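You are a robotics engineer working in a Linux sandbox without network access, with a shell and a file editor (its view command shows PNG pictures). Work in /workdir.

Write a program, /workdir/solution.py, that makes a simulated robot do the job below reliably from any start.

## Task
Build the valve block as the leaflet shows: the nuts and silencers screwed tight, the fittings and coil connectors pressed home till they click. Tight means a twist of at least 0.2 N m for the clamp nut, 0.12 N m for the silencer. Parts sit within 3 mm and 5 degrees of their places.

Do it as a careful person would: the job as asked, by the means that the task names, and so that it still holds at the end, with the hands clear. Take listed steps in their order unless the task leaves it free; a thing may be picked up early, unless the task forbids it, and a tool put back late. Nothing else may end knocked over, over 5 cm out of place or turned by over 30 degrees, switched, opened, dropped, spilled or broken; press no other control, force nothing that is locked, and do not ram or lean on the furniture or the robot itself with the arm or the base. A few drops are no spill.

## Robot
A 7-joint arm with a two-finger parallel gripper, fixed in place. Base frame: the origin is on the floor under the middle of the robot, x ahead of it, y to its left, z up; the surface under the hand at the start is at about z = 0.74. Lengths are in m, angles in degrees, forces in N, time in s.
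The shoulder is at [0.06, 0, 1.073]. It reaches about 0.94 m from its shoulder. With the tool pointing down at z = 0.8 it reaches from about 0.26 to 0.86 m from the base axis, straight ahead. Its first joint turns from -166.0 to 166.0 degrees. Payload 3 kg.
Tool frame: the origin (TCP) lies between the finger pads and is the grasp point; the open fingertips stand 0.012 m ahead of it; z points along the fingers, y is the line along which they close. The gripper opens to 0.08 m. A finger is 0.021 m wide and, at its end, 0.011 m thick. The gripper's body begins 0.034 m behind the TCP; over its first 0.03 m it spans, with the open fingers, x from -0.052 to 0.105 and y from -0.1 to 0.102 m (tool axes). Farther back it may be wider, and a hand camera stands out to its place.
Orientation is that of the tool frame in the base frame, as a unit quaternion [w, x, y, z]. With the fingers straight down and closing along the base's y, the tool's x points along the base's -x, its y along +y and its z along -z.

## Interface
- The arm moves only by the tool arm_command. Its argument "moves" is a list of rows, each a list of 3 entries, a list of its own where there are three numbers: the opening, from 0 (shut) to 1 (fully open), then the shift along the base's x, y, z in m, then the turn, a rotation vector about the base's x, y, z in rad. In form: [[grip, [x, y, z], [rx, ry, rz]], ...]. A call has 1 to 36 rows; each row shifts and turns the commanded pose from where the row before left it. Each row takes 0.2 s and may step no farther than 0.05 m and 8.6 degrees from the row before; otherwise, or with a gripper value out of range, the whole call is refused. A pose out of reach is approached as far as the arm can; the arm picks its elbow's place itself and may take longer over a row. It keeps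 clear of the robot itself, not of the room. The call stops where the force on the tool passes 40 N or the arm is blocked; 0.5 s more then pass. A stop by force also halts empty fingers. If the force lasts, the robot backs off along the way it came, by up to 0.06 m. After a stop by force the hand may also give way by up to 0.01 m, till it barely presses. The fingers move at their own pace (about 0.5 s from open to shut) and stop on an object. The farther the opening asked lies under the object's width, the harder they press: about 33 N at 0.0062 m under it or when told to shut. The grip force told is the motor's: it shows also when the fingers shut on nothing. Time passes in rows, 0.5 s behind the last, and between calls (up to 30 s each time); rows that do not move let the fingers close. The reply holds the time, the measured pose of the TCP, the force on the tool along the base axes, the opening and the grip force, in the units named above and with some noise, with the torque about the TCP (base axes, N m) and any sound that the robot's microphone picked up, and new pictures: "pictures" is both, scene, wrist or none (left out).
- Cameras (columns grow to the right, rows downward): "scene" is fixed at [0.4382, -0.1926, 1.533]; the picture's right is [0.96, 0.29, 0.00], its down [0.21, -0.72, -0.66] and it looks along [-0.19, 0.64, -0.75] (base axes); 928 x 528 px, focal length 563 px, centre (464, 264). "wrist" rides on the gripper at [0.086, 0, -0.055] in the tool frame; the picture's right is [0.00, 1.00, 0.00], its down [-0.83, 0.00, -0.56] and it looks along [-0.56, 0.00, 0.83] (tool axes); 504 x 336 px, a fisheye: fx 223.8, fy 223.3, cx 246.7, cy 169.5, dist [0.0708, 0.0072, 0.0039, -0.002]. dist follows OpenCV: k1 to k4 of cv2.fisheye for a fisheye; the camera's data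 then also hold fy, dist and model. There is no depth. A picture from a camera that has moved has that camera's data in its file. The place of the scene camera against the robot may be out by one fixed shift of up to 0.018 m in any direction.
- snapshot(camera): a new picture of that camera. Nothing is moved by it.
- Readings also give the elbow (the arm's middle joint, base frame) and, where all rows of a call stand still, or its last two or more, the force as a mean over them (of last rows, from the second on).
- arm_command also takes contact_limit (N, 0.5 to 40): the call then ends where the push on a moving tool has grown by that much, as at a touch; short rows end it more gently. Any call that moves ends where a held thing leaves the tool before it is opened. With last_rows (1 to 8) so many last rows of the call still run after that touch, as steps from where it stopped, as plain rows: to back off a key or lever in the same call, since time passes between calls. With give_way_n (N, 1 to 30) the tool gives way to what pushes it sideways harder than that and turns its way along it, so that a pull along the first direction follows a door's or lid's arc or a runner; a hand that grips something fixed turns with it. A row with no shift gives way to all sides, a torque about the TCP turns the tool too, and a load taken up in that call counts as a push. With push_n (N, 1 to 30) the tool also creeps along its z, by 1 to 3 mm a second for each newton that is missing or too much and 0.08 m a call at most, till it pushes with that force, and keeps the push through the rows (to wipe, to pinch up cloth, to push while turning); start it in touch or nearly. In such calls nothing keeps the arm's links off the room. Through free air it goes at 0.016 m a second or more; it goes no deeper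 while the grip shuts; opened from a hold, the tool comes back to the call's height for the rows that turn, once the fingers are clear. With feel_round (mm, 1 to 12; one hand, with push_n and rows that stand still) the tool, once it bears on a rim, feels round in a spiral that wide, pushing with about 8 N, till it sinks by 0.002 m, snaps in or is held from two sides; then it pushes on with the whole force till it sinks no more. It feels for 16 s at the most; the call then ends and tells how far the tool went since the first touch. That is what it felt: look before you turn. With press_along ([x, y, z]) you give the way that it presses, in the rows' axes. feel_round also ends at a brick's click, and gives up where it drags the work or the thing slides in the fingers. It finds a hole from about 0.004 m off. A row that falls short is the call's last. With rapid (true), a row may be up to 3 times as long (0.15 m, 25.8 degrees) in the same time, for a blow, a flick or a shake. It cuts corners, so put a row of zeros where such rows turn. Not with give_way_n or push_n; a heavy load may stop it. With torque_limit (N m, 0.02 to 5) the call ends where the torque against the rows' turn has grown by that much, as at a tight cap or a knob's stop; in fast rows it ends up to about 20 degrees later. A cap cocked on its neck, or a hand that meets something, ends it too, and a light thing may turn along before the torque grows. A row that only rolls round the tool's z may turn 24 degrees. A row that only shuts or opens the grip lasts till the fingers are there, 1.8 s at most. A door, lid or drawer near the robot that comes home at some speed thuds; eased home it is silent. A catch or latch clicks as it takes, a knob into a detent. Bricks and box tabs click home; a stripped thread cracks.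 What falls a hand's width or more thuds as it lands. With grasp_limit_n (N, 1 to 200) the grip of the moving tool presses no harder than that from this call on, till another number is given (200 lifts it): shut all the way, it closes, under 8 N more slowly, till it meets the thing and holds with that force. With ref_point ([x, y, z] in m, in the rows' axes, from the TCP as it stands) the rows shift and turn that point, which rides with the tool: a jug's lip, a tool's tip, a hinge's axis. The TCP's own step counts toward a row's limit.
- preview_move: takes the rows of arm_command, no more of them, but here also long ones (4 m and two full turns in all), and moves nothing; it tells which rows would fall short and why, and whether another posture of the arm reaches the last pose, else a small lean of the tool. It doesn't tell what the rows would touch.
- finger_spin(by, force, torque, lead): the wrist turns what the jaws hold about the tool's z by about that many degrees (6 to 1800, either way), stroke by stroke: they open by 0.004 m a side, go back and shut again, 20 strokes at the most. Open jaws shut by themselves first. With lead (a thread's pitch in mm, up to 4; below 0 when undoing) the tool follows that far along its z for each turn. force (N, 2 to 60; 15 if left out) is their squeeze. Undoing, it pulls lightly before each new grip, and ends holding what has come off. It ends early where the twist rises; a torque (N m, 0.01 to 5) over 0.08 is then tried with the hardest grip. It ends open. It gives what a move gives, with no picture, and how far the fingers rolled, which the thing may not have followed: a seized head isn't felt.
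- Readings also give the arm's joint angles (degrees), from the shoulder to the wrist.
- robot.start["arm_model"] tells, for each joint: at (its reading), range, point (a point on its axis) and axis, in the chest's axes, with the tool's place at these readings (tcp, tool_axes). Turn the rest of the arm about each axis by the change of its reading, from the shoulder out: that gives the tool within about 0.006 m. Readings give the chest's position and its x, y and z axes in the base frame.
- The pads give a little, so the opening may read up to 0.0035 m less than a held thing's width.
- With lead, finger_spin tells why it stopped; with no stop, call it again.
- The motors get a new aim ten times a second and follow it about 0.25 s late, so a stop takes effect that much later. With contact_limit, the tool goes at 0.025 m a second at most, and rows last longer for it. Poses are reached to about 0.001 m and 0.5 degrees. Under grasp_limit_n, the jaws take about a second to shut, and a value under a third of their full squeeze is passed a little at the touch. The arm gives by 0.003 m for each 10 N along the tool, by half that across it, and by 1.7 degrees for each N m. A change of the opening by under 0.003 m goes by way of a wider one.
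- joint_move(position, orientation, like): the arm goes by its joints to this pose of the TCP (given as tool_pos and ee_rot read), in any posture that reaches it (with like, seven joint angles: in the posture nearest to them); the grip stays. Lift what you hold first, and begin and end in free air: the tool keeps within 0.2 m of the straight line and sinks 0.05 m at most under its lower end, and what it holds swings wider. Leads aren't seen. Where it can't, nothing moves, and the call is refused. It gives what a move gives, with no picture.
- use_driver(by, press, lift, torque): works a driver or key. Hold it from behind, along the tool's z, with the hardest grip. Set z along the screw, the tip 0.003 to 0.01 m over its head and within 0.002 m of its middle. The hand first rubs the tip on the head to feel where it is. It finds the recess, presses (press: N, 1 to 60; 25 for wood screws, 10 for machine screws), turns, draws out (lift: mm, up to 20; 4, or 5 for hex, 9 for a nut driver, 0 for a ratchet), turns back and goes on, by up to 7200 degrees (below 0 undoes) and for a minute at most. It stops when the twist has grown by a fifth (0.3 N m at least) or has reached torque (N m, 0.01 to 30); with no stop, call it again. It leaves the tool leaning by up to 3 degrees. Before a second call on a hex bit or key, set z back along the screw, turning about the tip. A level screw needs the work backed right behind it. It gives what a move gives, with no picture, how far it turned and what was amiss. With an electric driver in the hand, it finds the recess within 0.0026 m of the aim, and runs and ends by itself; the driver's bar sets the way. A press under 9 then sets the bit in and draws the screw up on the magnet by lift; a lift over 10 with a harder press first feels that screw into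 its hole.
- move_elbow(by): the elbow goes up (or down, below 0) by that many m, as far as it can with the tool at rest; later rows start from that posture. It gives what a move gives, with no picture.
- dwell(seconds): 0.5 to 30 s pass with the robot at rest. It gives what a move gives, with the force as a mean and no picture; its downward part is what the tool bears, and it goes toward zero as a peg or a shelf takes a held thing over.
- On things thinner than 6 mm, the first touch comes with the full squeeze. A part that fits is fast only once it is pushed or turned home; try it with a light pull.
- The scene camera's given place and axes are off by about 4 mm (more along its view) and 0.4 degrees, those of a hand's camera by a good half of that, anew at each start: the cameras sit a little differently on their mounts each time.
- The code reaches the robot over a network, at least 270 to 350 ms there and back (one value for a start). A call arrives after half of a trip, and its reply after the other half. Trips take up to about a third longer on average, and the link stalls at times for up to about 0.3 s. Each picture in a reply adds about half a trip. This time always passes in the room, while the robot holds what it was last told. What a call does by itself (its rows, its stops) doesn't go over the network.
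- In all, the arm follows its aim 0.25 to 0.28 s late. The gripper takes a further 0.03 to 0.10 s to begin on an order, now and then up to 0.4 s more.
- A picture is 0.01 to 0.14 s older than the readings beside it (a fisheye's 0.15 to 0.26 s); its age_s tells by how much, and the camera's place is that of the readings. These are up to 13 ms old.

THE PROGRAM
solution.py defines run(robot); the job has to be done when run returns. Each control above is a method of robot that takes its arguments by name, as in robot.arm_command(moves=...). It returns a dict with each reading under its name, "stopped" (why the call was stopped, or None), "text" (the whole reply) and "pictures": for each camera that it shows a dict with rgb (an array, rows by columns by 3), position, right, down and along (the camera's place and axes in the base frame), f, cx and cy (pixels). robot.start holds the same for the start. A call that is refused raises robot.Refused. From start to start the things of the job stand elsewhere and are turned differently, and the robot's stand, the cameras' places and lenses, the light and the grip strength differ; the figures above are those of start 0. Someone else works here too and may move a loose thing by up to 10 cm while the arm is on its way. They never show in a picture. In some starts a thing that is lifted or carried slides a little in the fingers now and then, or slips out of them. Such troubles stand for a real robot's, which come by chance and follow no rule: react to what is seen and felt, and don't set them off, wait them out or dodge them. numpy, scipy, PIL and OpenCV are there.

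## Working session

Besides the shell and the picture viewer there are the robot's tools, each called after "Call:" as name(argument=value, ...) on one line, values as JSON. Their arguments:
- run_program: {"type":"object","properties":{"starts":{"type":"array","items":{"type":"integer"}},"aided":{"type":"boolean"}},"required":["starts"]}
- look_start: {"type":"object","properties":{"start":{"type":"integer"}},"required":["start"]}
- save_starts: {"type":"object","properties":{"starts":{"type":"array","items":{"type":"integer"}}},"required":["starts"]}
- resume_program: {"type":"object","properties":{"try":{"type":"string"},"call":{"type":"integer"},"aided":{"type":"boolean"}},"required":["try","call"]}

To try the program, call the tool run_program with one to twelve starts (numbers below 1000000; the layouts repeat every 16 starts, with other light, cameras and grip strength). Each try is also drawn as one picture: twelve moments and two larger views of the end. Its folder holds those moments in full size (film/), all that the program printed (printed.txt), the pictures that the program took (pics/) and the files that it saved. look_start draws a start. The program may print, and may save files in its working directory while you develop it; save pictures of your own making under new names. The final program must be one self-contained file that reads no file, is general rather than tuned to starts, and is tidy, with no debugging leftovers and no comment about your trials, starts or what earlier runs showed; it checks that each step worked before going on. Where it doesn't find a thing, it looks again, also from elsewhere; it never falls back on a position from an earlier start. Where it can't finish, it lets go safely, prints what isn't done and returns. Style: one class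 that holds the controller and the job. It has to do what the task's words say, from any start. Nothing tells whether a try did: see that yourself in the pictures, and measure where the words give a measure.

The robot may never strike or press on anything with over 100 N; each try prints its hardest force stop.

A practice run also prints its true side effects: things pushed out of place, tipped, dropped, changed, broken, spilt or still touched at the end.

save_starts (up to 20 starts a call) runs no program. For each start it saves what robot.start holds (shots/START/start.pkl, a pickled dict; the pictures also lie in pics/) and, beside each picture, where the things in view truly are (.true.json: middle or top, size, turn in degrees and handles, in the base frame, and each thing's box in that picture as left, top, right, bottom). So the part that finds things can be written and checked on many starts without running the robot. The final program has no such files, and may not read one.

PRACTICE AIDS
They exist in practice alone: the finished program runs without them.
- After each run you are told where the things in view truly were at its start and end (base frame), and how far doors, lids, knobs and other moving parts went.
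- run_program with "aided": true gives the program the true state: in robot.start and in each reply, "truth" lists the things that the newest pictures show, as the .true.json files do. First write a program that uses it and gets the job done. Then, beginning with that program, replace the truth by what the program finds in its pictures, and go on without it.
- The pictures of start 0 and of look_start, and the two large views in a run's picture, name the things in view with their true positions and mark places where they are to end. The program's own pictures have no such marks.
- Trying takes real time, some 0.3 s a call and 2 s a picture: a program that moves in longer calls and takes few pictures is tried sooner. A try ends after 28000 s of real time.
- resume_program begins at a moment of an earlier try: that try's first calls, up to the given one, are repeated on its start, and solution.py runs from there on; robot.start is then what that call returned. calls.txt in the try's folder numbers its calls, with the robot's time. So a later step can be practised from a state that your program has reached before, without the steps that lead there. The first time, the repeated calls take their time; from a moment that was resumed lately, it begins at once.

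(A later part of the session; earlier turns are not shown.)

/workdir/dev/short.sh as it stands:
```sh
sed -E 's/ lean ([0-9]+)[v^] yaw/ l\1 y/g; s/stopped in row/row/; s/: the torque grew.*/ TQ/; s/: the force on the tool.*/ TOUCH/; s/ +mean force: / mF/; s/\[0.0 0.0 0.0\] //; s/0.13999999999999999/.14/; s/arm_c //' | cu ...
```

Call:
run_program(starts=[179,181,182,183,184,185,187,160,170,172,174,165])

```text
start 179: the program ran to its end; ended at 1693 s after 799 calls; force stops 0; side effects: none; picture: runs/023_start179/film.png
truly, at the start (base frame, m): solenoid valve middle [0.205, 0.568, 0.763], turned 164.0 degrees; solenoid valve middle [0.178, 0.487, 0.763], turned -52.0 degrees; blanking block middle [0.255, 0.665, 0.753], turned 134.0 degrees; solenoid valve middle [0.255, 0.538, 0.763], turned -30.0 degrees; clamp bar middle [0.448, 0.462, 0.757], turned -43.0 degrees; clamp nut middle [0.601, 0.434, 0.748], turned 11.0 degrees; clamp nut middle [0.668, 0.232, 0.748], turned -126.0 degrees; silencer middle [0.596, 0.343, 0.763], turned 143.0 degrees; silencer middle [0.551, 0.365, 0.763], turned 130.0 degrees; push-in fitting middle [0.785, 0.491, 0.756], turned -150.0 degrees; push-in fitting middle [0.661, 0.344, 0.756], turned 158.0 degrees; push-in fitting middle [0.512, 0.145, 0.756], turned 98.0 degrees; coil connector middle [0.389, 0.58, 0.753], turned -79.0 degrees; coil connector middle [0.511, 0.556, 0.753], turned -8.0 degrees; coil connector middle [0.13, 0.59, 0.753], turned -89.0 degrees; valve manifold middle [0.371, 0.392, 0.78], turned -45.0 degrees
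truly, at the end (base frame, m): solenoid valve middle [0.345, 0.441, 0.794], turned -45.0 degrees; solenoid valve middle [0.371, 0.415, 0.794], turned -45.0 degrees; blanking block middle [0.396, 0.39, 0.784], turned 135.0 degrees; solenoid valve middle [0.422, 0.364, 0.794], turned -45.0 degrees; clamp bar middle [0.379, 0.398, 0.802], turned -45.0 degrees; clamp nut middle [0.311, 0.466, 0.815], turned 13.0 degrees; clamp nut middle [0.447, 0.33, 0.815], turned 173.0 degrees; silencer middle [0.438, 0.284, 0.787], turned 130.0 degrees; silencer middle [0.265, 0.457, 0.787], turned 157.0 degrees; push-in fitting middle [0.386, 0.329, 0.777], turned 50.0 degrees; push-in fitting middle [0.31, 0.405, 0.777], turned -154.0 degrees; push-in fitting middle [0.335, 0.38, 0.777], turned 124.0 degrees; coil connector middle [0.357, 0.453, 0.825], turned -45.0 degrees; coil connector middle [0.383, 0.427, 0.825], turned 44.0 degrees; coil connector middle [0.13, 0.59, 0.753], turned -89.0 degrees; parts holder middle [0.56, 0.234, 0.748], turned -45.0 degrees
Setback: the arm fell short.
Setback: the fitting does not go in.
Setback: no way to take hold of the connector.
Setback: no way to take hold of the connector.
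Setback: no way to take hold of the connector.
Setback: no way to take hold of the connector.
Setback: no way to take hold of the connector.
Setback: no way to take hold of the connector.
Setback: no way to take hold of the connector.
Not done: connector not fitted.
twists [0.23, 0.19, 0.36, 0.34] real 2219
t 1693 calls 799 cpu 306

start 181: the program ran to its end; ended at 1050 s after 317 calls; force stops 0; side effects: vb silencer on the floor; picture: runs/023_start181/film.png
truly, at the start (base frame, m): solenoid valve middle [0.195, 0.589, 0.763], turned -37.0 degrees; solenoid valve middle [0.136, 0.654, 0.763], turned 5.0 degrees; blanking block middle [0.464, 0.581, 0.753], turned 95.0 degrees; solenoid valve middle [0.143, 0.536, 0.763], turned -101.0 degrees; clamp bar middle [0.402, 0.517, 0.757], turned -51.0 degrees; clamp nut middle [0.499, 0.513, 0.748], turned -170.0 degrees; clamp nut middle [0.656, 0.311, 0.748], turned 24.0 degrees; silencer middle [0.552, 0.184, 0.752], turned 82.0 degrees; silencer middle [0.64, 0.421, 0.763], turned 72.0 degrees; push-in fitting middle [0.582, 0.39, 0.756], turned 113.0 degrees; push-in fitting middle [0.54, 0.372, 0.756], turned -61.0 degrees; push-in fitting middle [0.337, 0.293, 0.756], turned -57.0 degrees; coil connector middle [0.384, 0.731, 0.753], turned 102.0 degrees; coil connector middle [0.365, 0.666, 0.753], turned 124.0 degrees; coil connector middle [0.283, 0.622, 0.753], turned -118.0 degrees; valve manifold middle [0.336, 0.428, 0.78], turned -45.0 degrees
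truly, at the end (base frame, m): solenoid valve middle [0.195, 0.589, 0.763], turned -37.0 degrees; solenoid valve middle [0.136, 0.654, 0.763], turned 5.0 degrees; solenoid valve middle [0.143, 0.536, 0.763], turned -101.0 degrees; clamp bar middle [0.402, 0.517, 0.757], turned -51.0 degrees; clamp nut middle [0.656, 0.311, 0.748], turned 24.0 degrees; silencer middle [0.23, 0.493, 0.787], turned -161.0 degrees; push-in fitting middle [0.582, 0.39, 0.756], turned 113.0 degrees; push-in fitting middle [0.54, 0.372, 0.756], turned -61.0 degrees; push-in fitting middle [0.337, 0.293, 0.756], turned -57.0 degrees; coil connector middle [0.365, 0.666, 0.753], turned 124.0 degrees; coil connector middle [0.283, 0.622, 0.753], turned -118.0 degrees; parts holder middle [0.495, 0.267, 0.748], turned -37.0 degrees; valve manifold middle [0.336, 0.427, 0.78], turned -45.0 degrees; wooden rest middle [0.402, 0.517, 0.746], turned -51.0 degrees; leaflet middle [0.663, 0.601, 0.873], turned -48.0 degrees
Setback: joint_move was refused: it found no way there; nothing moved.
Setback: the silencer is not in its seat.
Setback: a part is missing.
Setback: a part is missing.
Setback: a part is missing.
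Setback: a part is missing.
Setback: a part is missing.
Not done: silencer not fitted, fitting not fitted, fitting not fitted, fitting not fitted, blue valve not fitted, green valve not fitted, blanking block not fitted, red valve not fitted, clamp bar not fitted, nut not fitted, nut not fitted, connector not fitted, connector not fitted, connector not fitted.
twists [0.26] real 1981
t 1050 calls 317 cpu 633

start 182: the program ran to its end; ended at 1446 s after 713 calls; force stops 0; side effects: none; picture: runs/023_start182/film.png
truly, at the start (base frame, m): solenoid valve middle [0.702, 0.445, 0.763], turned 7.0 degrees; solenoid valve middle [0.577, 0.382, 0.763], turned -167.0 degrees; blanking block middle [0.79, 0.261, 0.753], turned -98.0 degrees; solenoid valve middle [0.725, 0.31, 0.763], turned -18.0 degrees; clamp bar middle [0.694, 0.154, 0.745], turned -89.0 degrees; clamp nut middle [0.813, 0.047, 0.748], turned 73.0 degrees; clamp nut middle [0.792, -0.097, 0.748], turned 99.0 degrees; silencer middle [0.722, -0.065, 0.763], turned -2.0 degrees; silencer middle [0.597, -0.163, 0.763], turned -82.0 degrees; push-in fitting middle [0.502, -0.153, 0.756], turned 116.0 degrees; push-in fitting middle [0.509, -0.011, 0.756], turned -90.0 degrees; push-in fitting middle [0.508, 0.088, 0.756], turned 78.0 degrees; coil connector middle [0.787, 0.193, 0.753], turned 44.0 degrees; coil connector middle [0.771, 0.372, 0.753], turned 114.0 degrees; coil connector middle [0.816, 0.411, 0.753], turned 42.0 degrees; valve manifold middle [0.59, 0.165, 0.78], turned -90.0 degrees
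truly, at the end (base frame, m): solenoid valve middle [0.607, 0.218, 0.794], turned -90.0 degrees; solenoid valve middle [0.606, 0.182, 0.794], turned -90.0 degrees; blanking block middle [0.606, 0.146, 0.784], turned -90.0 degrees; solenoid valve middle [0.606, 0.109, 0.794], turned -90.0 degrees; clamp bar middle [0.6, 0.163, 0.802], turned -90.0 degrees; clamp nut middle [0.599, 0.067, 0.815], turned 122.0 degrees; clamp nut middle [0.6, 0.259, 0.815], turned 133.0 degrees; silencer middle [0.56, 0.042, 0.787], turned 5.0 degrees; silencer middle [0.562, 0.286, 0.787], turned -18.0 degrees; push-in fitting middle [0.556, 0.182, 0.777], turned 138.0 degrees; push-in fitting middle [0.556, 0.218, 0.777], turned -53.0 degrees; push-in fitting middle [0.556, 0.11, 0.777], turned 76.0 degrees; coil connector middle [0.624, 0.218, 0.825], turned 90.0 degrees; coil connector middle [0.623, 0.182, 0.825], turned 180.0 degrees; coil connector middle [0.623, 0.109, 0.825], turned 180.0 degrees; valve manifold middle [0.59, 0.164, 0.78], turned -90.0 degrees
Setback: the connector slipped out of the fingers.
Setback: stopped in row 1: the held thing left the tool; the commanded pose is now the measured one.
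Setback: the connector does not go in.
The valve block is built.
twists [0.22, 0.21, 0.4, 0.41] real 2089
t 1446 calls 713 cpu 234

start 183: the program ran to its end; ended at 1087 s after 570 calls; force stops 0; side effects: none; picture: runs/023_start183/film.png
truly, at the start (base frame, m): solenoid valve middle [0.155, 0.612, 0.763], turned 72.0 degrees; solenoid valve middle [0.275, 0.674, 0.763], turned -11.0 degrees; blanking block middle [0.188, 0.705, 0.753], turned -26.0 degrees; solenoid valve middle [0.065, 0.609, 0.763], turned 15.0 degrees; clamp bar middle [0.408, 0.456, 0.757], turned 138.0 degrees; clamp nut middle [0.51, 0.476, 0.748], turned -88.0 degrees; clamp nut middle [0.352, 0.654, 0.748], turned -59.0 degrees; silencer middle [0.449, 0.582, 0.763], turned -46.0 degrees; silencer middle [0.315, 0.249, 0.763], turned -158.0 degrees; push-in fitting middle [0.476, 0.515, 0.756], turned 77.0 degrees; push-in fitting middle [0.45, 0.16, 0.762], turned 25.0 degrees; push-in fitting middle [0.517, 0.347, 0.756], turned 45.0 degrees; coil connector middle [0.233, 0.587, 0.753], turned 99.0 degrees; coil connector middle [0.008, 0.58, 0.753], turned 160.0 degrees; coil connector middle [0.202, 0.807, 0.753], turned 146.0 degrees; parts holder middle [0.464, 0.244, 0.748], turned -46.0 degrees
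truly, at the end (base frame, m): solenoid valve middle [0.239, 0.477, 0.794], turned -45.0 degrees; solenoid valve middle [0.265, 0.451, 0.794], turned -45.0 degrees; blanking block middle [0.29, 0.425, 0.784], turned -45.0 degrees; solenoid valve middle [0.315, 0.4, 0.794], turned -45.0 degrees; clamp bar middle [0.274, 0.434, 0.802], turned 135.0 degrees; clamp nut middle [0.205, 0.502, 0.815], turned -60.0 degrees; clamp nut middle [0.341, 0.366, 0.815], turned -40.0 degrees; silencer middle [0.159, 0.493, 0.787], turned 83.0 degrees; silencer middle [0.331, 0.32, 0.787], turned -14.0 degrees; push-in fitting middle [0.229, 0.416, 0.777], turned 111.0 degrees; push-in fitting middle [0.28, 0.365, 0.777], turned 143.0 degrees; push-in fitting middle [0.203, 0.441, 0.777], turned 74.0 degrees; coil connector middle [0.277, 0.463, 0.825], turned -45.0 degrees; coil connector middle [0.251, 0.489, 0.825], turned 135.0 degrees; coil connector middle [0.327, 0.412, 0.825], turned -134.0 degrees; valve manifold middle [0.266, 0.427, 0.78], turned -45.0 degrees
The valve block is built.
twists [0.21, 0.2, 0.48, 0.48] real 1555
t 1087 calls 570 cpu 157

start 184: the program ran to its end; ended at 1404 s after 676 calls; force stops 0; side effects: none; picture: runs/023_start184/film.png
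truly, at the start (base frame, m): solenoid valve middle [0.172, 0.558, 0.763], turned 140.0 degrees; solenoid valve middle [0.133, 0.625, 0.763], turned -50.0 degrees; blanking block middle [0.321, 0.819, 0.753], turned 48.0 degrees; solenoid valve middle [0.361, 0.618, 0.763], turned -55.0 degrees; clamp bar middle [0.452, 0.459, 0.755], turned 114.0 degrees; clamp nut middle [0.46, 0.566, 0.748], turned 111.0 degrees; clamp nut middle [0.62, 0.29, 0.748], turned 153.0 degrees; silencer middle [0.441, 0.132, 0.763], turned 3.0 degrees; silencer middle [0.582, 0.385, 0.763], turned -38.0 degrees; push-in fitting middle [0.449, 0.298, 0.756], turned 149.0 degrees; push-in fitting middle [0.375, 0.204, 0.756], turned 77.0 degrees; push-in fitting middle [0.277, 0.536, 0.756], turned 16.0 degrees; coil connector middle [0.263, 0.665, 0.753], turned -133.0 degrees; coil connector middle [0.064, 0.578, 0.753], turned 101.0 degrees; coil connector middle [0.305, 0.578, 0.753], turned -164.0 degrees; parts holder middle [0.491, 0.237, 0.748], turned -45.0 degrees
truly, at the end (base frame, m): solenoid valve middle [0.274, 0.442, 0.794], turned -45.0 degrees; solenoid valve middle [0.299, 0.416, 0.794], turned -45.0 degrees; blanking block middle [0.325, 0.39, 0.784], turned -45.0 degrees; solenoid valve middle [0.35, 0.365, 0.794], turned -45.0 degrees; clamp bar middle [0.307, 0.399, 0.802], turned -45.0 degrees; clamp nut middle [0.24, 0.467, 0.815], turned 152.0 degrees; clamp nut middle [0.375, 0.33, 0.815], turned 144.0 degrees; silencer middle [0.366, 0.284, 0.787], turned 155.0 degrees; silencer middle [0.194, 0.458, 0.787], turned 53.0 degrees; push-in fitting middle [0.314, 0.329, 0.777], turned 33.0 degrees; push-in fitting middle [0.264, 0.38, 0.777], turned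 102.0 degrees; push-in fitting middle [0.238, 0.406, 0.777], turned -96.0 degrees; coil connector middle [0.312, 0.428, 0.825], turned -136.0 degrees; coil connector middle [0.362, 0.377, 0.825], turned 44.0 degrees; coil connector middle [0.286, 0.454, 0.825], turned -135.0 degrees; valve manifold middle [0.301, 0.392, 0.78], turned -45.0 degrees
Setback: the silencer is not where it was.
Setback: joint_move was refused: it found no way there; nothing moved.
Setback: no way to take hold of the blanking block.
The valve block is built.
twists [0.2, 0.2, 0.34, 0.34] real 2073
t 1404 calls 676 cpu 269

start 185: the program ran to its end; ended at 716 s after 279 calls; force stops 1, the hardest at 40 N; side effects: none; picture: runs/023_start185/film.png
truly, at the start (base frame, m): solenoid valve middle [0.5, 0.583, 0.763], turned 177.0 degrees; solenoid valve middle [0.542, 0.384, 0.763], turned -114.0 degrees; blanking block middle [0.572, 0.521, 0.753], turned 41.0 degrees; solenoid valve middle [0.283, 0.471, 0.763], turned 129.0 degrees; clamp bar middle [0.456, 0.276, 0.757], turned -91.0 degrees; clamp nut middle [0.551, 0.081, 0.748], turned -152.0 degrees; clamp nut middle [0.508, 0.16, 0.748], turned 161.0 degrees; silencer middle [0.5, -0.014, 0.763], turned 34.0 degrees; silencer middle [0.632, -0.028, 0.763], turned -116.0 degrees; push-in fitting middle [0.546, 0.228, 0.756], turned 67.0 degrees; push-in fitting middle [0.234, 0.097, 0.756], turned 4.0 degrees; push-in fitting middle [0.529, 0.337, 0.756], turned -32.0 degrees; coil connector middle [0.375, 0.562, 0.753], turned -92.0 degrees; coil connector middle [0.511, 0.271, 0.753], turned -17.0 degrees; coil connector middle [0.351, 0.487, 0.753], turned -33.0 degrees; valve manifold middle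 [0.34, 0.265, 0.78], turned -90.0 degrees
truly, at the end (base frame, m): solenoid valve middle [0.5, 0.583, 0.763], turned 177.0 degrees; solenoid valve middle [0.542, 0.384, 0.763], turned -114.0 degrees; blanking block middle [0.572, 0.521, 0.753], turned 41.0 degrees; solenoid valve middle [0.283, 0.471, 0.763], turned 129.0 degrees; clamp bar middle [0.456, 0.276, 0.757], turned -91.0 degrees; clamp nut middle [0.551, 0.081, 0.748], turned -152.0 degrees; clamp nut middle [0.508, 0.16, 0.748], turned 161.0 degrees; silencer middle [0.31, 0.386, 0.787], turned 113.0 degrees; silencer middle [0.309, 0.142, 0.787], turned 44.0 degrees; push-in fitting middle [0.305, 0.282, 0.777], turned 150.0 degrees; push-in fitting middle [0.234, 0.097, 0.756], turned 4.0 degrees; push-in fitting middle [0.305, 0.318, 0.777], turned -61.0 degrees; coil connector middle [0.375, 0.562, 0.753], turned -92.0 degrees; coil connector middle [0.511, 0.271, 0.753], turned -17.0 degrees; coil connector middle [0.351, 0.487, 0.753], turned -33.0 degrees; parts holder middle [0.365, 0.02, 0.748], turned -90.0 degrees
Setback: joint_move was refused: it found no way there; nothing moved.
Setback: no clear way for the hand.
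Setback: no clear way for the hand.
Setback: no clear way for the hand.
Setback: no clear way for the hand.
Setback: no clear way for the hand.
Setback: no clear way for the hand.
Not done: fitting not fitted, blue valve not fitted, green valve not fitted, blanking block not fitted, red valve not fitted, clamp bar not fitted, nut not fitted, nut not fitted, connector not fitted, connector not fitted, connector not fitted.
twists [0.19, 0.19] real 1420
t 716 calls 279 cpu 298

start 187: the program ran to its end; ended at 1914 s after 946 calls; force stops 0; side effects: none; picture: runs/023_start187/film.png
truly, at the start (base frame, m): solenoid valve middle [0.266, 0.667, 0.763], turned 122.0 degrees; solenoid valve middle [0.189, 0.687, 0.763], turned 97.0 degrees; blanking block middle [0.222, 0.588, 0.753], turned -176.0 degrees; solenoid valve middle [0.134, 0.657, 0.763], turned 47.0 degrees; clamp bar middle [0.467, 0.586, 0.751], turned -85.0 degrees; clamp nut middle [0.318, 0.384, 0.748], turned -57.0 degrees; clamp nut middle [0.647, 0.401, 0.748], turned 45.0 degrees; silencer middle [0.619, 0.552, 0.763], turned 165.0 degrees; silencer middle [0.473, 0.236, 0.752], turned 130.0 degrees; push-in fitting middle [0.409, 0.308, 0.756], turned -29.0 degrees; push-in fitting middle [0.499, 0.459, 0.756], turned 11.0 degrees; push-in fitting middle [0.661, 0.278, 0.756], turned 176.0 degrees; coil connector middle [0.323, 0.715, 0.753], turned 152.0 degrees; coil connector middle [0.264, 0.438, 0.753], turned -90.0 degrees; coil connector middle [0.366, 0.809, 0.753], turned -121.0 degrees; valve manifold middle [0.371, 0.463, 0.78], turned -45.0 degrees
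truly, at the end (base frame, m): solenoid valve middle [0.344, 0.513, 0.794], turned -45.0 degrees; solenoid valve middle [0.37, 0.487, 0.794], turned -45.0 degrees; blanking block middle [0.395, 0.462, 0.784], turned 134.0 degrees; solenoid valve middle [0.421, 0.436, 0.794], turned -45.0 degrees; clamp bar middle [0.378, 0.47, 0.802], turned -45.0 degrees; clamp nut middle [0.31, 0.538, 0.815], turned -17.0 degrees; clamp nut middle [0.446, 0.402, 0.815], turned 42.0 degrees; silencer middle [0.264, 0.529, 0.787], turned -73.0 degrees; silencer middle [0.437, 0.356, 0.787], turned 107.0 degrees; push-in fitting middle [0.385, 0.401, 0.777], turned 129.0 degrees; push-in fitting middle [0.309, 0.477, 0.777], turned 31.0 degrees; push-in fitting middle [0.334, 0.452, 0.777], turned 153.0 degrees; coil connector middle [0.356, 0.525, 0.825], turned 135.0 degrees; coil connector middle [0.382, 0.499, 0.825], turned -45.0 degrees; coil connector middle [0.433, 0.448, 0.825], turned 44.0 degrees; valve manifold middle [0.371, 0.463, 0.78], turned -45.0 degrees
Setback: the blanking block is not where it was.
The valve block is built.
twists [0.17, 0.18, 0.29, 0.29] real 2376
t 1914 calls 946 cpu 335

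start 160: the program ran to its end; ended at 1270 s after 639 calls; force stops 0; side effects: none; picture: runs/023_start160/film.png
truly, at the start (base frame, m): solenoid valve middle [0.059, 0.563, 0.763], turned -137.0 degrees; solenoid valve middle [0.289, 0.651, 0.763], turned -25.0 degrees; blanking block middle [0.134, 0.532, 0.753], turned 48.0 degrees; solenoid valve middle [0.296, 0.755, 0.763], turned 102.0 degrees; clamp bar middle [0.375, 0.438, 0.757], turned -45.0 degrees; clamp nut middle [0.355, 0.595, 0.748], turned -14.0 degrees; clamp nut middle [0.551, 0.291, 0.748], turned 16.0 degrees; silencer middle [0.341, 0.41, 0.763], turned 138.0 degrees; silencer middle [0.396, 0.112, 0.763], turned -16.0 degrees; push-in fitting middle [0.37, 0.375, 0.756], turned 2.0 degrees; push-in fitting middle [0.45, 0.483, 0.756], turned 162.0 degrees; push-in fitting middle [0.652, 0.311, 0.756], turned -89.0 degrees; coil connector middle [0.168, 0.602, 0.753], turned 86.0 degrees; coil connector middle [0.403, 0.525, 0.753], turned 136.0 degrees; coil connector middle [0.095, 0.642, 0.753], turned -123.0 degrees; valve manifold middle [0.265, 0.357, 0.78], turned -45.0 degrees
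truly, at the end (base frame, m): solenoid valve middle [0.239, 0.406, 0.794], turned -45.0 degrees; solenoid valve middle [0.264, 0.38, 0.794], turned -46.0 degrees; blanking block middle [0.29, 0.355, 0.784], turned 135.0 degrees; solenoid valve middle [0.314, 0.329, 0.794], turned -45.0 degrees; clamp bar middle [0.272, 0.363, 0.802], turned -45.0 degrees; clamp nut middle [0.34, 0.295, 0.815], turned -12.0 degrees; clamp nut middle [0.205, 0.431, 0.815], turned 28.0 degrees; silencer middle [0.33, 0.249, 0.787], turned 151.0 degrees; silencer middle [0.159, 0.422, 0.787], turned 99.0 degrees; push-in fitting middle [0.279, 0.294, 0.777], turned 116.0 degrees; push-in fitting middle [0.228, 0.345, 0.777], turned -170.0 degrees; push-in fitting middle [0.203, 0.371, 0.777], turned -41.0 degrees; coil connector middle [0.251, 0.418, 0.825], turned 135.0 degrees; coil connector middle [0.276, 0.392, 0.825], turned -135.0 degrees; coil connector middle [0.326, 0.341, 0.825], turned -45.0 degrees; valve manifold middle [0.265, 0.356, 0.78], turned -45.0 degrees
Setback: the clamp bar is not where it was.
The valve block is built.
twists [0.24, 0.36, 0.42, 0.57] real 1839
t 1269 calls 639 cpu 207

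start 170: the program ran to its end; ended at 1309 s after 634 calls; force stops 0; side effects: none; picture: runs/023_start170/film.png
truly, at the start (base frame, m): solenoid valve middle [0.386, 0.752, 0.763], turned 30.0 degrees; solenoid valve middle [0.31, 0.668, 0.763], turned -36.0 degrees; blanking block middle [0.461, 0.626, 0.753], turned 94.0 degrees; solenoid valve middle [0.173, 0.566, 0.763], turned 52.0 degrees; clamp bar middle [0.512, 0.479, 0.757], turned -47.0 degrees; clamp nut middle [0.391, 0.608, 0.748], turned 146.0 degrees; clamp nut middle [0.685, 0.362, 0.748], turned 0.0 degrees; silencer middle [0.606, 0.466, 0.763], turned 77.0 degrees; silencer middle [0.724, 0.4, 0.763], turned 101.0 degrees; push-in fitting middle [0.687, 0.453, 0.756], turned 160.0 degrees; push-in fitting middle [0.53, 0.202, 0.756], turned 77.0 degrees; push-in fitting middle [0.558, 0.175, 0.756], turned -8.0 degrees; coil connector middle [0.523, 0.597, 0.753], turned -45.0 degrees; coil connector middle [0.402, 0.673, 0.753], turned 166.0 degrees; coil connector middle [0.281, 0.585, 0.753], turned 147.0 degrees
truly, at the end (base frame, m): solenoid valve middle [0.38, 0.476, 0.794], turned -45.0 degrees; solenoid valve middle [0.406, 0.451, 0.794], turned -45.0 degrees; blanking block middle [0.431, 0.425, 0.784], turned 134.0 degrees; solenoid valve middle [0.456, 0.4, 0.794], turned -45.0 degrees; clamp bar middle [0.415, 0.434, 0.802], turned -45.0 degrees; clamp nut middle [0.482, 0.365, 0.815], turned 94.0 degrees; clamp nut middle [0.347, 0.502, 0.815], turned 37.0 degrees; silencer middle [0.472, 0.319, 0.787], turned 79.0 degrees; silencer middle [0.3, 0.493, 0.787], turned -152.0 degrees; push-in fitting middle [0.37, 0.415, 0.777], turned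 164.0 degrees; push-in fitting middle [0.345, 0.441, 0.777], turned 126.0 degrees; push-in fitting middle [0.421, 0.364, 0.777], turned 54.0 degrees; coil connector middle [0.418, 0.463, 0.825], turned 45.0 degrees; coil connector middle [0.392, 0.488, 0.825], turned -135.0 degrees; coil connector middle [0.468, 0.412, 0.825], turned -45.0 degrees; valve manifold middle [0.407, 0.426, 0.78], turned -45.0 degrees
Setback: the hand met something.
The valve block is built.
twists [0.28, 0.26, 0.44, 0.33] real 1937
t 1309 calls 634 cpu 230

start 172: the program ran to its end; ended at 1202 s after 614 calls; force stops 0; side effects: none; picture: runs/023_start172/film.png
truly, at the start (base frame, m): solenoid valve middle [0.139, 0.591, 0.763], turned 68.0 degrees; solenoid valve middle [0.232, 0.604, 0.763], turned 138.0 degrees; blanking block middle [0.107, 0.684, 0.753], turned -50.0 degrees; solenoid valve middle [0.165, 0.736, 0.763], turned 111.0 degrees; clamp bar middle [0.351, 0.507, 0.752], turned 149.0 degrees; clamp nut middle [0.468, 0.423, 0.748], turned -148.0 degrees; clamp nut middle [0.406, 0.165, 0.748], turned -30.0 degrees; silencer middle [0.519, 0.365, 0.763], turned -3.0 degrees; push-in fitting middle [0.608, 0.411, 0.756], turned -77.0 degrees; push-in fitting middle [0.488, 0.49, 0.756], turned -146.0 degrees; push-in fitting middle [0.332, 0.658, 0.756], turned 127.0 degrees; coil connector middle [0.241, 0.732, 0.753], turned -70.0 degrees; coil connector middle [0.281, 0.706, 0.753], turned -160.0 degrees; coil connector middle [0.211, 0.684, 0.753], turned -179.0 degrees; parts holder middle [0.456, 0.272, 0.748], turned -45.0 degrees; valve manifold middle [0.265, 0.428, 0.78], turned -45.0 degrees
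truly, at the end (base frame, m): solenoid valve middle [0.239, 0.477, 0.794], turned -45.0 degrees; solenoid valve middle [0.264, 0.451, 0.794], turned -45.0 degrees; blanking block middle [0.289, 0.426, 0.784], turned -45.0 degrees; solenoid valve middle [0.314, 0.4, 0.794], turned -45.0 degrees; clamp bar middle [0.273, 0.435, 0.802], turned 135.0 degrees; clamp nut middle [0.204, 0.502, 0.815], turned -154.0 degrees; clamp nut middle [0.34, 0.366, 0.815], turned -34.0 degrees; silencer middle [0.33, 0.32, 0.787], turned -18.0 degrees; push-in fitting middle [0.203, 0.441, 0.777], turned -45.0 degrees; push-in fitting middle [0.228, 0.416, 0.777], turned -88.0 degrees; push-in fitting middle [0.279, 0.365, 0.777], turned -154.0 degrees; coil connector middle [0.276, 0.463, 0.825], turned -45.0 degrees; coil connector middle [0.326, 0.412, 0.825], turned -45.0 degrees; coil connector middle [0.25, 0.489, 0.825], turned -136.0 degrees; valve manifold middle [0.265, 0.427, 0.78], turned -45.0 degrees; wooden rest middle [0.385, 0.511, 0.746], turned -43.0 degrees
Setback: the fitting slipped out of the fingers.
Setback: stopped in row 1: the held thing left the tool; the commanded pose is now the measured one.
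The valve block is built.
twists [0.22, 0.22, 0.35, 0.32] real 1779
t 1202 calls 614 cpu 186

start 174: the program ran to its end; ended at 1318 s after 670 calls; force stops 0; side effects: none; picture: runs/023_start174/film.png
truly, at the start (base frame, m): solenoid valve middle [0.219, 0.611, 0.763], turned -66.0 degrees; solenoid valve middle [0.179, 0.496, 0.763], turned -123.0 degrees; blanking block middle [0.333, 0.579, 0.753], turned 126.0 degrees; solenoid valve middle [0.449, 0.635, 0.763], turned -85.0 degrees; clamp bar middle [0.483, 0.437, 0.757], turned -39.0 degrees; clamp nut middle [0.487, 0.523, 0.748], turned -143.0 degrees; clamp nut middle [0.67, 0.302, 0.748], turned -103.0 degrees; silencer middle [0.53, 0.307, 0.763], turned -45.0 degrees; silencer middle [0.608, 0.338, 0.763], turned 167.0 degrees; push-in fitting middle [0.596, 0.444, 0.756], turned -25.0 degrees; push-in fitting middle [0.675, 0.432, 0.756], turned -125.0 degrees; push-in fitting middle [0.403, 0.241, 0.756], turned 175.0 degrees; coil connector middle [0.384, 0.671, 0.753], turned 166.0 degrees; coil connector middle [0.56, 0.534, 0.753], turned 166.0 degrees; coil connector middle [0.236, 0.696, 0.753], turned -106.0 degrees; parts holder middle [0.562, 0.237, 0.748], turned -45.0 degrees
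truly, at the end (base frame, m): solenoid valve middle [0.346, 0.441, 0.794], turned -45.0 degrees; solenoid valve middle [0.371, 0.416, 0.794], turned -45.0 degrees; blanking block middle [0.397, 0.39, 0.784], turned 135.0 degrees; solenoid valve middle [0.422, 0.365, 0.794], turned -44.0 degrees; clamp bar middle [0.379, 0.399, 0.802], turned 135.0 degrees; clamp nut middle [0.448, 0.331, 0.815], turned -162.0 degrees; clamp nut middle [0.312, 0.466, 0.815], turned -84.0 degrees; silencer middle [0.266, 0.457, 0.787], turned 1.0 degrees; silencer middle [0.438, 0.285, 0.787], turned 152.0 degrees; push-in fitting middle [0.31, 0.406, 0.777], turned -1.0 degrees; push-in fitting middle [0.336, 0.38, 0.777], turned -56.0 degrees; push-in fitting middle [0.387, 0.329, 0.777], turned -8.0 degrees; coil connector middle [0.358, 0.453, 0.825], turned -135.0 degrees; coil connector middle [0.434, 0.377, 0.825], turned 136.0 degrees; coil connector middle [0.383, 0.428, 0.825], turned -135.0 degrees; valve manifold middle [0.373, 0.391, 0.78], turned -45.0 degrees
Setback: the silencer is not where it was.
The valve block is built.
twists [0.28, 0.18, 0.4, 0.36] real 1860
t 1318 calls 670 cpu 217

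start 165: the program ran to its end; ended at 1348 s after 653 calls; force stops 0; side effects: none; picture: runs/023_start165/film.png
truly, at the start (base frame, m): solenoid valve middle [0.195, 0.589, 0.763], turned -37.0 degrees; solenoid valve middle [0.136, 0.654, 0.763], turned 5.0 degrees; blanking block middle [0.464, 0.581, 0.753], turned 95.0 degrees; solenoid valve middle [0.143, 0.536, 0.763], turned -101.0 degrees; clamp bar middle [0.402, 0.517, 0.757], turned -51.0 degrees; clamp nut middle [0.499, 0.513, 0.748], turned -170.0 degrees; clamp nut middle [0.656, 0.311, 0.748], turned 24.0 degrees; silencer middle [0.552, 0.184, 0.752], turned 82.0 degrees; silencer middle [0.64, 0.421, 0.763], turned 72.0 degrees; push-in fitting middle [0.582, 0.39, 0.756], turned 113.0 degrees; push-in fitting middle [0.54, 0.372, 0.756], turned -61.0 degrees; push-in fitting middle [0.337, 0.293, 0.756], turned -57.0 degrees; coil connector middle [0.384, 0.731, 0.753], turned 102.0 degrees; coil connector middle [0.365, 0.666, 0.753], turned 124.0 degrees; coil connector middle [0.283, 0.622, 0.753], turned -118.0 degrees; valve manifold middle [0.336, 0.428, 0.78], turned -45.0 degrees
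truly, at the end (base frame, m): solenoid valve middle [0.308, 0.477, 0.794], turned -44.0 degrees; solenoid valve middle [0.333, 0.452, 0.794], turned -45.0 degrees; blanking block middle [0.359, 0.426, 0.784], turned 136.0 degrees; solenoid valve middle [0.384, 0.401, 0.794], turned -45.0 degrees; clamp bar middle [0.341, 0.434, 0.802], turned -45.0 degrees; clamp nut middle [0.274, 0.503, 0.815], turned -174.0 degrees; clamp nut middle [0.409, 0.367, 0.815], turned 18.0 degrees; silencer middle [0.4, 0.321, 0.787], turned 102.0 degrees; silencer middle [0.228, 0.493, 0.787], turned -160.0 degrees; push-in fitting middle [0.272, 0.442, 0.777], turned 164.0 degrees; push-in fitting middle [0.298, 0.416, 0.777], turned -27.0 degrees; push-in fitting middle [0.349, 0.365, 0.777], turned -113.0 degrees; coil connector middle [0.396, 0.413, 0.825], turned 45.0 degrees; coil connector middle [0.345, 0.464, 0.825], turned -135.0 degrees; coil connector middle [0.32, 0.49, 0.825], turned -44.0 degrees; valve manifold middle [0.334, 0.428, 0.78], turned -45.0 degrees
Setback: joint_move was refused: it found no way there; nothing moved.
The valve block is built.
twists [0.18, 0.21, 0.46, 0.37] real 2038
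t 1348 calls 653 cpu 264
```

```bash
cd /workdir/runs; cd 023_start181; n=$(grep -n "refused" log.txt | head -1 | cut -d: -f1); sed -n "$((n-12)),$((n+3))p" log.txt | sh ../../dev/short.sh 190; echo ......; n=$(grep -n "not in its seat" log.txt | head -1 | cut -d: -f1); sed -n "$((n-75)),$((n+1))p" log.txt | grep -v "^ *>refit\|^ *<refit" | sh ../../dev/short.sh 200
```

```text
  #103 look
  >refit silencer [301.7 -22.1 16.2] l80 y 4.3 
     settle q0.62 seen1.48 moved [-0.3 -0.2 0.0] [0.0 0.0 0.0]
  <refit True silencer [301.5 -22.4 16.2] l80 y 4.3 cpu 0.1
  #104 223s 2x [-0.3 -0.2 -6.0] r0 g40  -> [327.6 -20.6 43.1] l50 y 4.3 F[1.0 0.8 -1.3] Tz-0.01 w40.3 g0  
  #105 225s 5x [0.0 0.0 -24.0] r0 g40 conta=4.0 -> [327.6 -21.3 18.6] l50 y 4.3 F[0.4 0.0 0.7] Tz0.02 w40.3 g0  
  #106 226s 1x r0 g0  -> [327.5 -21.4 18.6] l50 y 4.3 F[0.1 -0.5 -0.3] Tz0.00 w23.3 g31 mF[-0.27, 0.06, -0.18]
  #107 228s 3x [0.0 0.0 12.0] r0 g0 conta=10 -> [327.5 -20.7 30.6] l50 y 4.2 F[-0.8 0.6 0.6] Tz0.01 w23.3 g30  
   grasp [14.9 0.0 21.4] [-0.766 0.000 -0.643]
 >insert
  #108 230s 4x [0.0 0.0 89.1] r0 g0  -> [328.9 -20.0 120.0] l50 y 4.2 F[-0.1 0.5 -0.2] Tz-0.01 w23.3 g31  
  #109 230s joint   -> [328.9 -20.0 120.0] l50 y 4.2 F[-0.1 0.5 -0.2] Tz-0.01 w23.3 g31  
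  MISHAP joint_move was refused: it found no way there; nothing moved
<move  plan silencer cost 22.9 seats True w24/40 at [327.3 -20.7 19.0] l50 y 3.7 cpu 6.4
#110 232s 4x [0.0 0.0 20.0] r0 g0  -> [327.2 -20.6 140.2] l50 y 4.2 F[0.2 0.9 -0.5] Tz0.00 w23.3 g31  
#111 234s 4x [0.0 0.0 74.8] r0 g0  -> [327.4 -20.3 214.0] l50 y 4.2 F[0.1 -0.2 -0.7] Tz-0.01 w23.3 g31  
......
   identify q0.83 seen2.57 [225.4 -1.5 0.0] l0 y 8.5
   identify q0.78 seen3.43 [-16.8 110.0 11.7] l0 y -5.6
   identify q0.45 seen2.16 [-17.5 105.3 -0.0] l0 y -6.2
   identify q0.70 seen2.43 [-213.3 -60.1 0.1] l0 y -55.2
   identify q0.72 seen2.17 [-302.2 18.4 0.1] l0 y 50.1
   identify q0.70 seen2.70 [-214.0 14.2 0.1] l0 y 7.8
   identify q0.67 seen3.51 [54.3 175.7 0.1] l0 y 42.7
   identify q0.65 seen2.20 [308.6 143.6 0.1] l0 y -131.1
   identify q0.58 seen2.61 [-148.0 189.1 0.1] l0 y -101.3
   identify q0.62 seen2.42 [-175.2 99.8 0.1] l0 y 17.4
   identify q0.50 seen2.06 [-181.6 248.1 0.1] l0 y -123.2
   identify q0.36 seen2.95 [-7.5 213.4 26.0] l0 y -220.6
   identify q0.55 seen2.90 [183.5 105.6 -0.0] l0 y -58.6
   identify q0.60 seen2.26 [95.8 -95.0 0.0] l0 y -58.6
   identify q0.49 seen3.23 [200.5 147.4 -0.0] l0 y -64.2
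   identify q0.59 seen2.69 [-18.3 199.4 0.1] l0 y -219.5
    leaflet [106.3 262.6 1.2] l0 y -2.7 [669 603 874]
    manifold [-0.0 -0.0 0.0] l0 y 0.0 [337 427 780]
    holder [225.4 -1.5 0.0] l0 y 8.5 [495 267 749]
    clamp bar [-16.8 110.0 11.7] l0 y -5.6 [402 517 757]
    rest [-17.5 105.3 -0.0] l0 y -6.2 [399 514 746]
    red valve [-213.3 -60.1 0.1] l0 y -55.2 [143 536 763]
    green valve [-302.2 18.4 0.1] l0 y 50.1 [136 654 763]
    blue valve [-214.0 14.2 0.1] l0 y 7.8 [195 589 763]
    nut [54.3 175.7 0.1] l0 y 42.7 [499 513 748]
    nut [308.6 143.6 0.1] l0 y -131.1 [656 311 748]
    silencer [-121.3 -29.4 24.0] l0 y 0.0 [230 492 787]
    silencer [136.6 -15.9 194.1] l50 y 86.2 [435 331 949]
    connector [-148.0 189.1 0.1] l0 y -101.3 [366 666 753]
    connector [-175.2 99.8 0.1] l0 y 17.4 [283 622 753]
    connector [-181.6 248.1 0.1] l0 y -123.2 [384 731 753]
    fitting [183.5 105.6 -0.0] l0 y -58.6 [541 372 756]
    fitting [95.8 -95.0 0.0] l0 y -58.6 [337 293 756]
    fitting [200.5 147.4 -0.0] l0 y -64.2 [583 390 756]
    blanking block [-18.3 199.4 0.1] l0 y -219.5 [465 581 753]
<survey   cpu 21.1
>insert
 #122 275s joint   -> [126.1 -33.9 214.7] l50 y -225.0 F[-0.2 0.4 0.3] Tz0.00 w23.4 g31  
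 #123 277s 6x [0.0 0.0 -94.8] r0 g0  -> [126.7 -33.7 119.6] l50 y -225.0 F[-0.7 0.2 -0.3] Tz-0.04 w23.4 g31  
 #124 look
    settle q0.45 seen1.46 moved [0.4 -0.9 0.3] [-0.6 0.3 -0.9]
    settle q0.46 seen1.41 moved [0.6 -0.1 0.4] [1.7 -0.5 0.8]
   grasp [15.2 -0.4 20.6] [-0.772 -0.005 -0.635]
 #125 280s 7x [-0.8 0.7 -50.3] r1 g0  -> [126.3 -33.7 69.2] l50 y -225.2 F[0.1 -0.8 0.3] Tz-0.04 w23.4 g31  
 #126 look
     settle q0.65 seen0.77 moved [-0.1 0.4 -0.0] [0.0 0.0 0.0]
    settle q0.47 seen1.44 moved [-0.0 -0.9 0.4] [-0.1 -0.4 0.3]
    settle q0.46 seen1.43 moved [-0.0 -0.7 0.2] [0.7 -0.5 -0.1]
   grasp [15.2 0.0 20.5] [-0.767 0.007 -0.641]
 >press_home 
  #127 284s 4x [1.0 1.6 -11.1] r1 g0 conta=4 -> [125.9 -33.5 58.0] l50 y -225.2 F[-0.1 0.0 -0.3] Tz0.01 w23.4 g30  
  #128 285s 7x [0.0 0.0 -13.0] r0 g0 conta=4 -> [126.3 -32.7 55.0] l50 y -225.2 F[-1.5 -0.5 0.3] Tz-0.02 w23.4 g32 STOP row 4 TOUCH
  #129 287s 6x r0 g0 push_=4 -> [126.9 -33.6 53.4] l50 y -225.2 F[-2.8 -3.8 5.3] Tz0.01 w23.4 g31 mF[-0.95, -1.42, 2.98]
 <press_home True cpu 0.0
 >leave_in seat silencer 121
  >let_go
   #130 288s 1x [0.0 0.0 1.6] r0 g0  -> [126.0 -33.0 54.5] l50 y -225.2 F[-0.5 -0.1 0.4] Tz-0.01 w23.4 g30  
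   #131 290s 1x r0 g31  -> [125.9 -32.7 54.8] l50 y -224.9 F[-0.5 -0.4 0.0] Tz-0.02 w31.4 g0 mF[0.01, -0.12, 0.09]
   #132 292s 5x [0.0 0.0 25.0] r0 g31  -> [126.0 -32.5 79.8] l50 y -224.9 F[0.0 -0.7 -0.5] Tz-0.01 w31.4 g0  heard: thud, thud
>screw seat silencer 121
 #133 294s 3x [0.0 0.0 51.6] r0 g31  -> [126.8 -32.2 130.6] l50 y -224.9 F[1.0 0.3 0.1] Tz0.00 w31.4 g0  
 #134 297s joint   -> [121.1 -29.1 130.3] l0 y -175.0 F[0.0 0.2 0.2] Tz0.00 w31.4 g0  
 #135 299s 3x [0.0 0.0 -47.0] r0 g36  -> [120.5 -28.8 83.2] l0 y -175.0 F[0.8 -0.7 0.2] Tz-0.02 w36.6 g0  
 #136 look
 >check_seated  
    settle q-0.15 seen1.40 moved [-0.9 -1.5 6.0] [-0.0 0.0 0.4]
  >vacate seat silencer 121
  MISHAP the silencer is not in its seat
#137 301s 4x [0.0 0.0 20.0] r0 g36  -> [120.7 -27.9 103.3] l0 y -174.4 F[0.6 0.1 0.5] Tz-0.02 w36.6 g0  
```

```bash
cd /workdir/runs/023_start185; grep -n "MISHAP\|STOP.*40\|force on the tool passed" log.txt | cut -c1-200 | head; n=$(grep -n "refused" log.txt | head -1 | cut -d: -f1); sed -n "$((n-14)),$((n+14))p" log.txt | sh ../../dev/short.sh 220
```

```text
410:  MISHAP joint_move was refused: it found no way there; nothing moved
470:  MISHAP no clear way for the hand
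530:  MISHAP no clear way for the hand
590:  MISHAP no clear way for the hand
650:  MISHAP no clear way for the hand
709:  MISHAP no clear way for the hand
768:  MISHAP no clear way for the hand
    #202 428s 1x r0 g21  -> [-18.1 -34.2 48.1] l0 y -180.1 F[-0.2 -0.6 0.3] Tz-0.02 w20.9 g0 mF[-0.03, -0.38, 0.44]
    #203 430s 5x [0.0 0.0 25.0] r0 g21  -> [-18.3 -33.9 72.8] l0 y -180.1 F[-0.4 0.2 -0.1] Tz0.00 w20.9 g0  
   #204 look
   >check_seated  
      settle q0.46 seen1.58 moved [-0.2 0.0 -1.1] [-0.0 0.0 -0.6]
<move  plan fitting cost 1.1 seats True w14/30 at [35.5 207.6 26.5] l0 y 89.4 cpu 5.1
>choose
 >plan fitting [168.0 -104.2 -0.0] l0 y -256.5
 <plan plan fitting cost 9.4 seats True w14/30 at [168.0 -104.2 26.5] l0 y -31.5 cpu 9.1
<choose plan fitting cost 9.4 seats True w14/30 at [168.0 -104.2 26.5] l0 y -31.5 cpu 9.1
>move plan fitting cost 9.4 seats True w14/30 at [168.0 -104.2 26.5] l0 y -31.5
 >inspect fitting [168.0 -104.2 -0.0] l0 y -256.5  30.000
  #205 443s 2x [0.0 0.0 26.8] r0 g21  -> [-18.0 -33.8 99.8] l0 y -180.1 F[0.1 0.3 0.4] Tz0.03 w20.9 g0  
  #206 443s joint   -> [-18.0 -33.8 99.8] l0 y -180.1 F[0.1 0.3 0.4] Tz0.03 w20.9 g0  
  MISHAP joint_move was refused: it found no way there; nothing moved
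 <inspect  fitting [168.0 -104.2 -0.0] l0 y -256.5 cpu 1.6
<move  plan fitting cost 9.4 seats True w14/30 at [168.0 -104.2 26.5] l0 y -31.5 cpu 1.6
#207 445s 4x [0.0 0.0 20.0] r0 g21  -> [-17.8 -33.8 120.4] l0 y -180.0 F[0.3 0.3 -0.6] Tz0.02 w20.9 g0  
#208 448s 4x [0.0 0.0 95.0] r0 g21  -> [-17.6 -34.2 215.9] l0 y -180.0 F[-0.1 -0.4 -0.1] Tz0.02 w20.9 g0  
#209 450s joint   -> [-8.0 14.5 215.0] l0 y -262.6 F[0.5 0.1 -0.7] Tz0.01 w20.9 g0  
#210 look
#211 453s joint   -> [-155.3 7.4 215.3] l0 y -251.9 F[-0.1 -0.3 0.1] Tz-0.01 w20.9 g0  
#212 look
#213 456s joint   -> [-182.3 128.6 214.4] l0 y -230.3 F[-0.5 0.2 0.3] Tz0.02 w20.9 g0  
#214 look
#215 460s joint   -> [220.4 153.9 214.7] l0 y 84.7 F[-0.1 0.1 -0.4] Tz-0.03 w20.9 g0  
#216 look
#217 464s joint   -> [153.9 -9.7 214.8] l0 y -253.5 F[0.1 1.0 -0.6] Tz0.00 w20.9 g0  
#218 look
```

```bash
cd /workdir/runs/023_start185; grep -n "STOP" log.txt | grep -v "TOUCH\|torque grew\|changed by" | cut -c1-300 | head; grep -n "STOP" log.txt | awk '{print}' | sed -E 's/.*STOP//' | cut -c1-50 | sed -E 's/row [0-9]+//' | sort | uniq -c; sed -n "460,472p" log.txt | sh ../../dev/short.sh 220; cat calls.txt | sed -n 1,5p | cut -c1-300; grep -n -i "40 N\|passed\|force" calls.txt | head -5 | cut -c1-300
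```

```text
121:   #44 110s arm_c 7x [0.0 0.0 -13.0] r0 g0 conta=4 -> [-122.3 -29.7 52.2] lean 1v yaw -135.0 F[-0.4 -0.5 -2.7] Tz-0.04 w23.4 g37 STOP stopped in row 5: the force on the tool chang 
138: #53 126s arm_c 7x [-0.4 -0.2 -30.0] r0 g36 conta=4.0 -> [-121.5 -29.4 52.4] lean 0v yaw -60.1 F[0.0 -0.4 -1.1] Tz0.04 w36.3 g0 STOP stopped in row 7: the force on the tool chang 
224:   #111 241s arm_c 7x [0.0 0.0 -13.0] r0 g0 conta=4 -> [120.9 -29.2 52.8] lean 10v yaw -195.0 F[0.2 1.4 -2.4] Tz0.01 w23.2 g37 STOP stopped in row 7: the force on the tool passe 
332:   #176 375s arm_c 8x [0.0 0.0 -15.0] r0 g0 conta=4 -> [-54.3 -33.9 47.5] lean 1v yaw -225.2 F[-0.3 0.7 -1.7] Tz0.00 w12.9 g37 STOP stopped in row 8: the force on the tool chang heard: snap
390:   #199 424s arm_c 8x [0.0 0.0 -15.0] r0 g0 conta=4 -> [-18.1 -34.2 48.2] lean 0v yaw -180.2 F[0.7 0.7 -2.5] Tz0.02 w12.5 g37 STOP stopped in row 8: the force on the tool chang heard: snap
      2  stopped in : the force on the tool chang 
      2  stopped in : the force on the tool chang hea
      1  stopped in : the force on the tool passe 
      2  stopped in : the torque grew by the amou 
    fitting [-54.0 -34.0 22.0] l0 y 0.0 [304 318 778]
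    fitting [167.6 -105.3 -0.0] l0 y -60.2 [233 96 756]
    blanking block [-257.3 231.7 0.1] l0 y -229.0 [571 521 753]
<survey   cpu 18.4
>choose
 >plan fitting [167.6 -105.3 -0.0] l0 y -60.2
 <plan plan fitting cost 9.5 seats True w14/30 at [167.6 -105.3 26.5] l0 y -30.2 cpu 7.5
<choose plan fitting cost 9.5 seats True w14/30 at [167.6 -105.3 26.5] l0 y -30.2 cpu 7.5
>move plan fitting cost 9.5 seats True w14/30 at [167.6 -105.3 26.5] l0 y -30.2
 >inspect fitting [167.6 -105.3 -0.0] l0 y -60.2  30.000
  MISHAP no clear way for the hand
 <inspect  fitting [167.6 -105.3 -0.0] l0 y -60.2 cpu 1.2
<move  plan fitting cost 9.5 seats True w14/30 at [167.6 -105.3 26.5] l0 y -30.2 cpu 1.2
1 5.5 s snapshot
2 9.1 s arm_command
3 11.0 s joint_move
4 12.9 s arm_command
5 13.2 s snapshot
```

```bash
cd /workdir/runs; for r in 184 165; do cd 023_start$r; n=$(grep -n "refused" log.txt | head -1 | cut -d: -f1); sed -n "$((n-7)),$((n))p" log.txt | sh ../../dev/short.sh 190; cd ..; done; cd 023_start179;  for k in "fell short" "does not go in"; do echo; n=$(grep -n "$k" log.txt | head -1 | cut -d: -f1); sed -n "$((n-8)),$((n))p" log.txt | sh ../../dev/short.sh 250; done
```

```text
  #125 285s 5x [0.0 0.0 -24.0] r0 g29 conta=4.0 -> [267.5 -80.8 19.5] l50 y -15.0 F[-0.5 -0.2 0.1] Tz-0.04 w29.6 g0  
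  #126 286s 1x r0 g0  -> [267.5 -80.8 19.4] l50 y -15.0 F[0.2 0.8 -0.4] Tz-0.05 w23.3 g20 mF[-0.42, 0.15, 0.08]
  #127 288s 3x [0.0 0.0 12.0] r0 g0 conta=10 -> [267.6 -81.1 30.9] l50 y -15.0 F[-0.3 -0.8 -0.3] Tz0.02 w23.3 g20  
   grasp [14.1 0.0 21.8] [-0.766 0.000 -0.643]
 >insert
  #128 290s 4x [0.0 0.0 88.8] r0 g0  -> [267.2 -80.4 120.1] l50 y -15.2 F[-0.6 0.2 -0.1] Tz0.00 w23.3 g20  
  #129 290s joint   -> [267.2 -80.4 120.1] l50 y -15.2 F[-0.6 0.2 -0.1] Tz0.00 w23.3 g20  
  MISHAP joint_move was refused: it found no way there; nothing moved
  #109 239s 5x [0.0 0.0 -24.0] r0 g40 conta=4.0 -> [327.5 -20.5 19.3] l50 y 4.2 F[-0.2 0.3 -0.5] Tz-0.01 w40.0 g0  
  #110 240s 1x r0 g0  -> [327.4 -20.5 19.3] l50 y 4.3 F[0.5 -0.1 -0.1] Tz-0.02 w23.6 g35 mF[-0.05, -0.3, 0.21]
  #111 242s 3x [0.0 0.0 12.0] r0 g0 conta=10 -> [327.4 -20.5 30.8] l50 y 4.3 F[0.4 -0.2 -0.9] Tz0.02 w23.6 g35  
   grasp [14.1 0.0 21.6] [-0.766 -0.000 -0.643]
 >insert
  #112 244s 4x [0.0 0.0 88.6] r0 g0  -> [328.0 -20.4 119.6] l50 y 4.2 F[-0.6 0.6 0.1] Tz-0.02 w23.6 g35  
  #113 244s joint   -> [328.0 -20.4 119.6] l50 y 4.2 F[-0.6 0.6 0.1] Tz-0.02 w23.6 g35  
  MISHAP joint_move was refused: it found no way there; nothing moved

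  #252 look
  >refit_manifold 
  >refit_held 
     settle q0.51 seen1.20 moved [-0.0 -0.2 0.1] [0.4 -0.3 -0.3]
     settle q0.49 seen1.53 moved [-3.3 -9.4 0.3] [-17.0 6.0 1.5]
    grasp [-18.0 0.0 24.9] [0.761 -0.003 -0.649]
  >press_home 
   #253 544s 5x [-0.4 0.2 -12.2] r0 g0 conta=4 -> [58.4 -55.5 64.3] l51 y -63.1 F[-0.1 0.0 0.0] Tz0.02 w12.6 g25  
   MISHAP the arm fell short

     settle q0.84 seen1.35 moved [-0.7 -0.6 -0.5] [0.2 -0.5 0.0]
     settle q0.80 seen1.57 moved [6.5 6.2 7.6] [15.3 -15.6 -1.0]
    grasp [-25.8 -0.6 29.0] [0.845 0.036 -0.533]
  #305 695s 3x [1.2 0.1 -12.5] r1 g0 conta=3 -> [218.5 76.7 58.7] l48 y 89.9 F[-0.3 0.0 0.4] Tz-0.02 w12.6 g25  
  #306 698s 10x [0.0 0.0 -15.0] r0 g0 conta=2 -> [219.9 77.3 43.7] l48 y 89.9 F[0.2 0.6 -0.2] Tz0.02 w12.6 g25  
  >let_go
   #307 700s 1x r0 g21  -> [220.1 77.4 42.6] l48 y 89.9 F[0.0 0.4 -0.3] Tz0.02 w20.7 g0 mF[0.01, 0.11, 0.25]
   #308 702s 5x [0.0 0.0 25.0] r0 g21  -> [219.9 76.8 68.1] l48 y 89.9 F[0.1 0.9 0.6] Tz0.01 w20.7 g0  
 MISHAP the fitting does not go in
```

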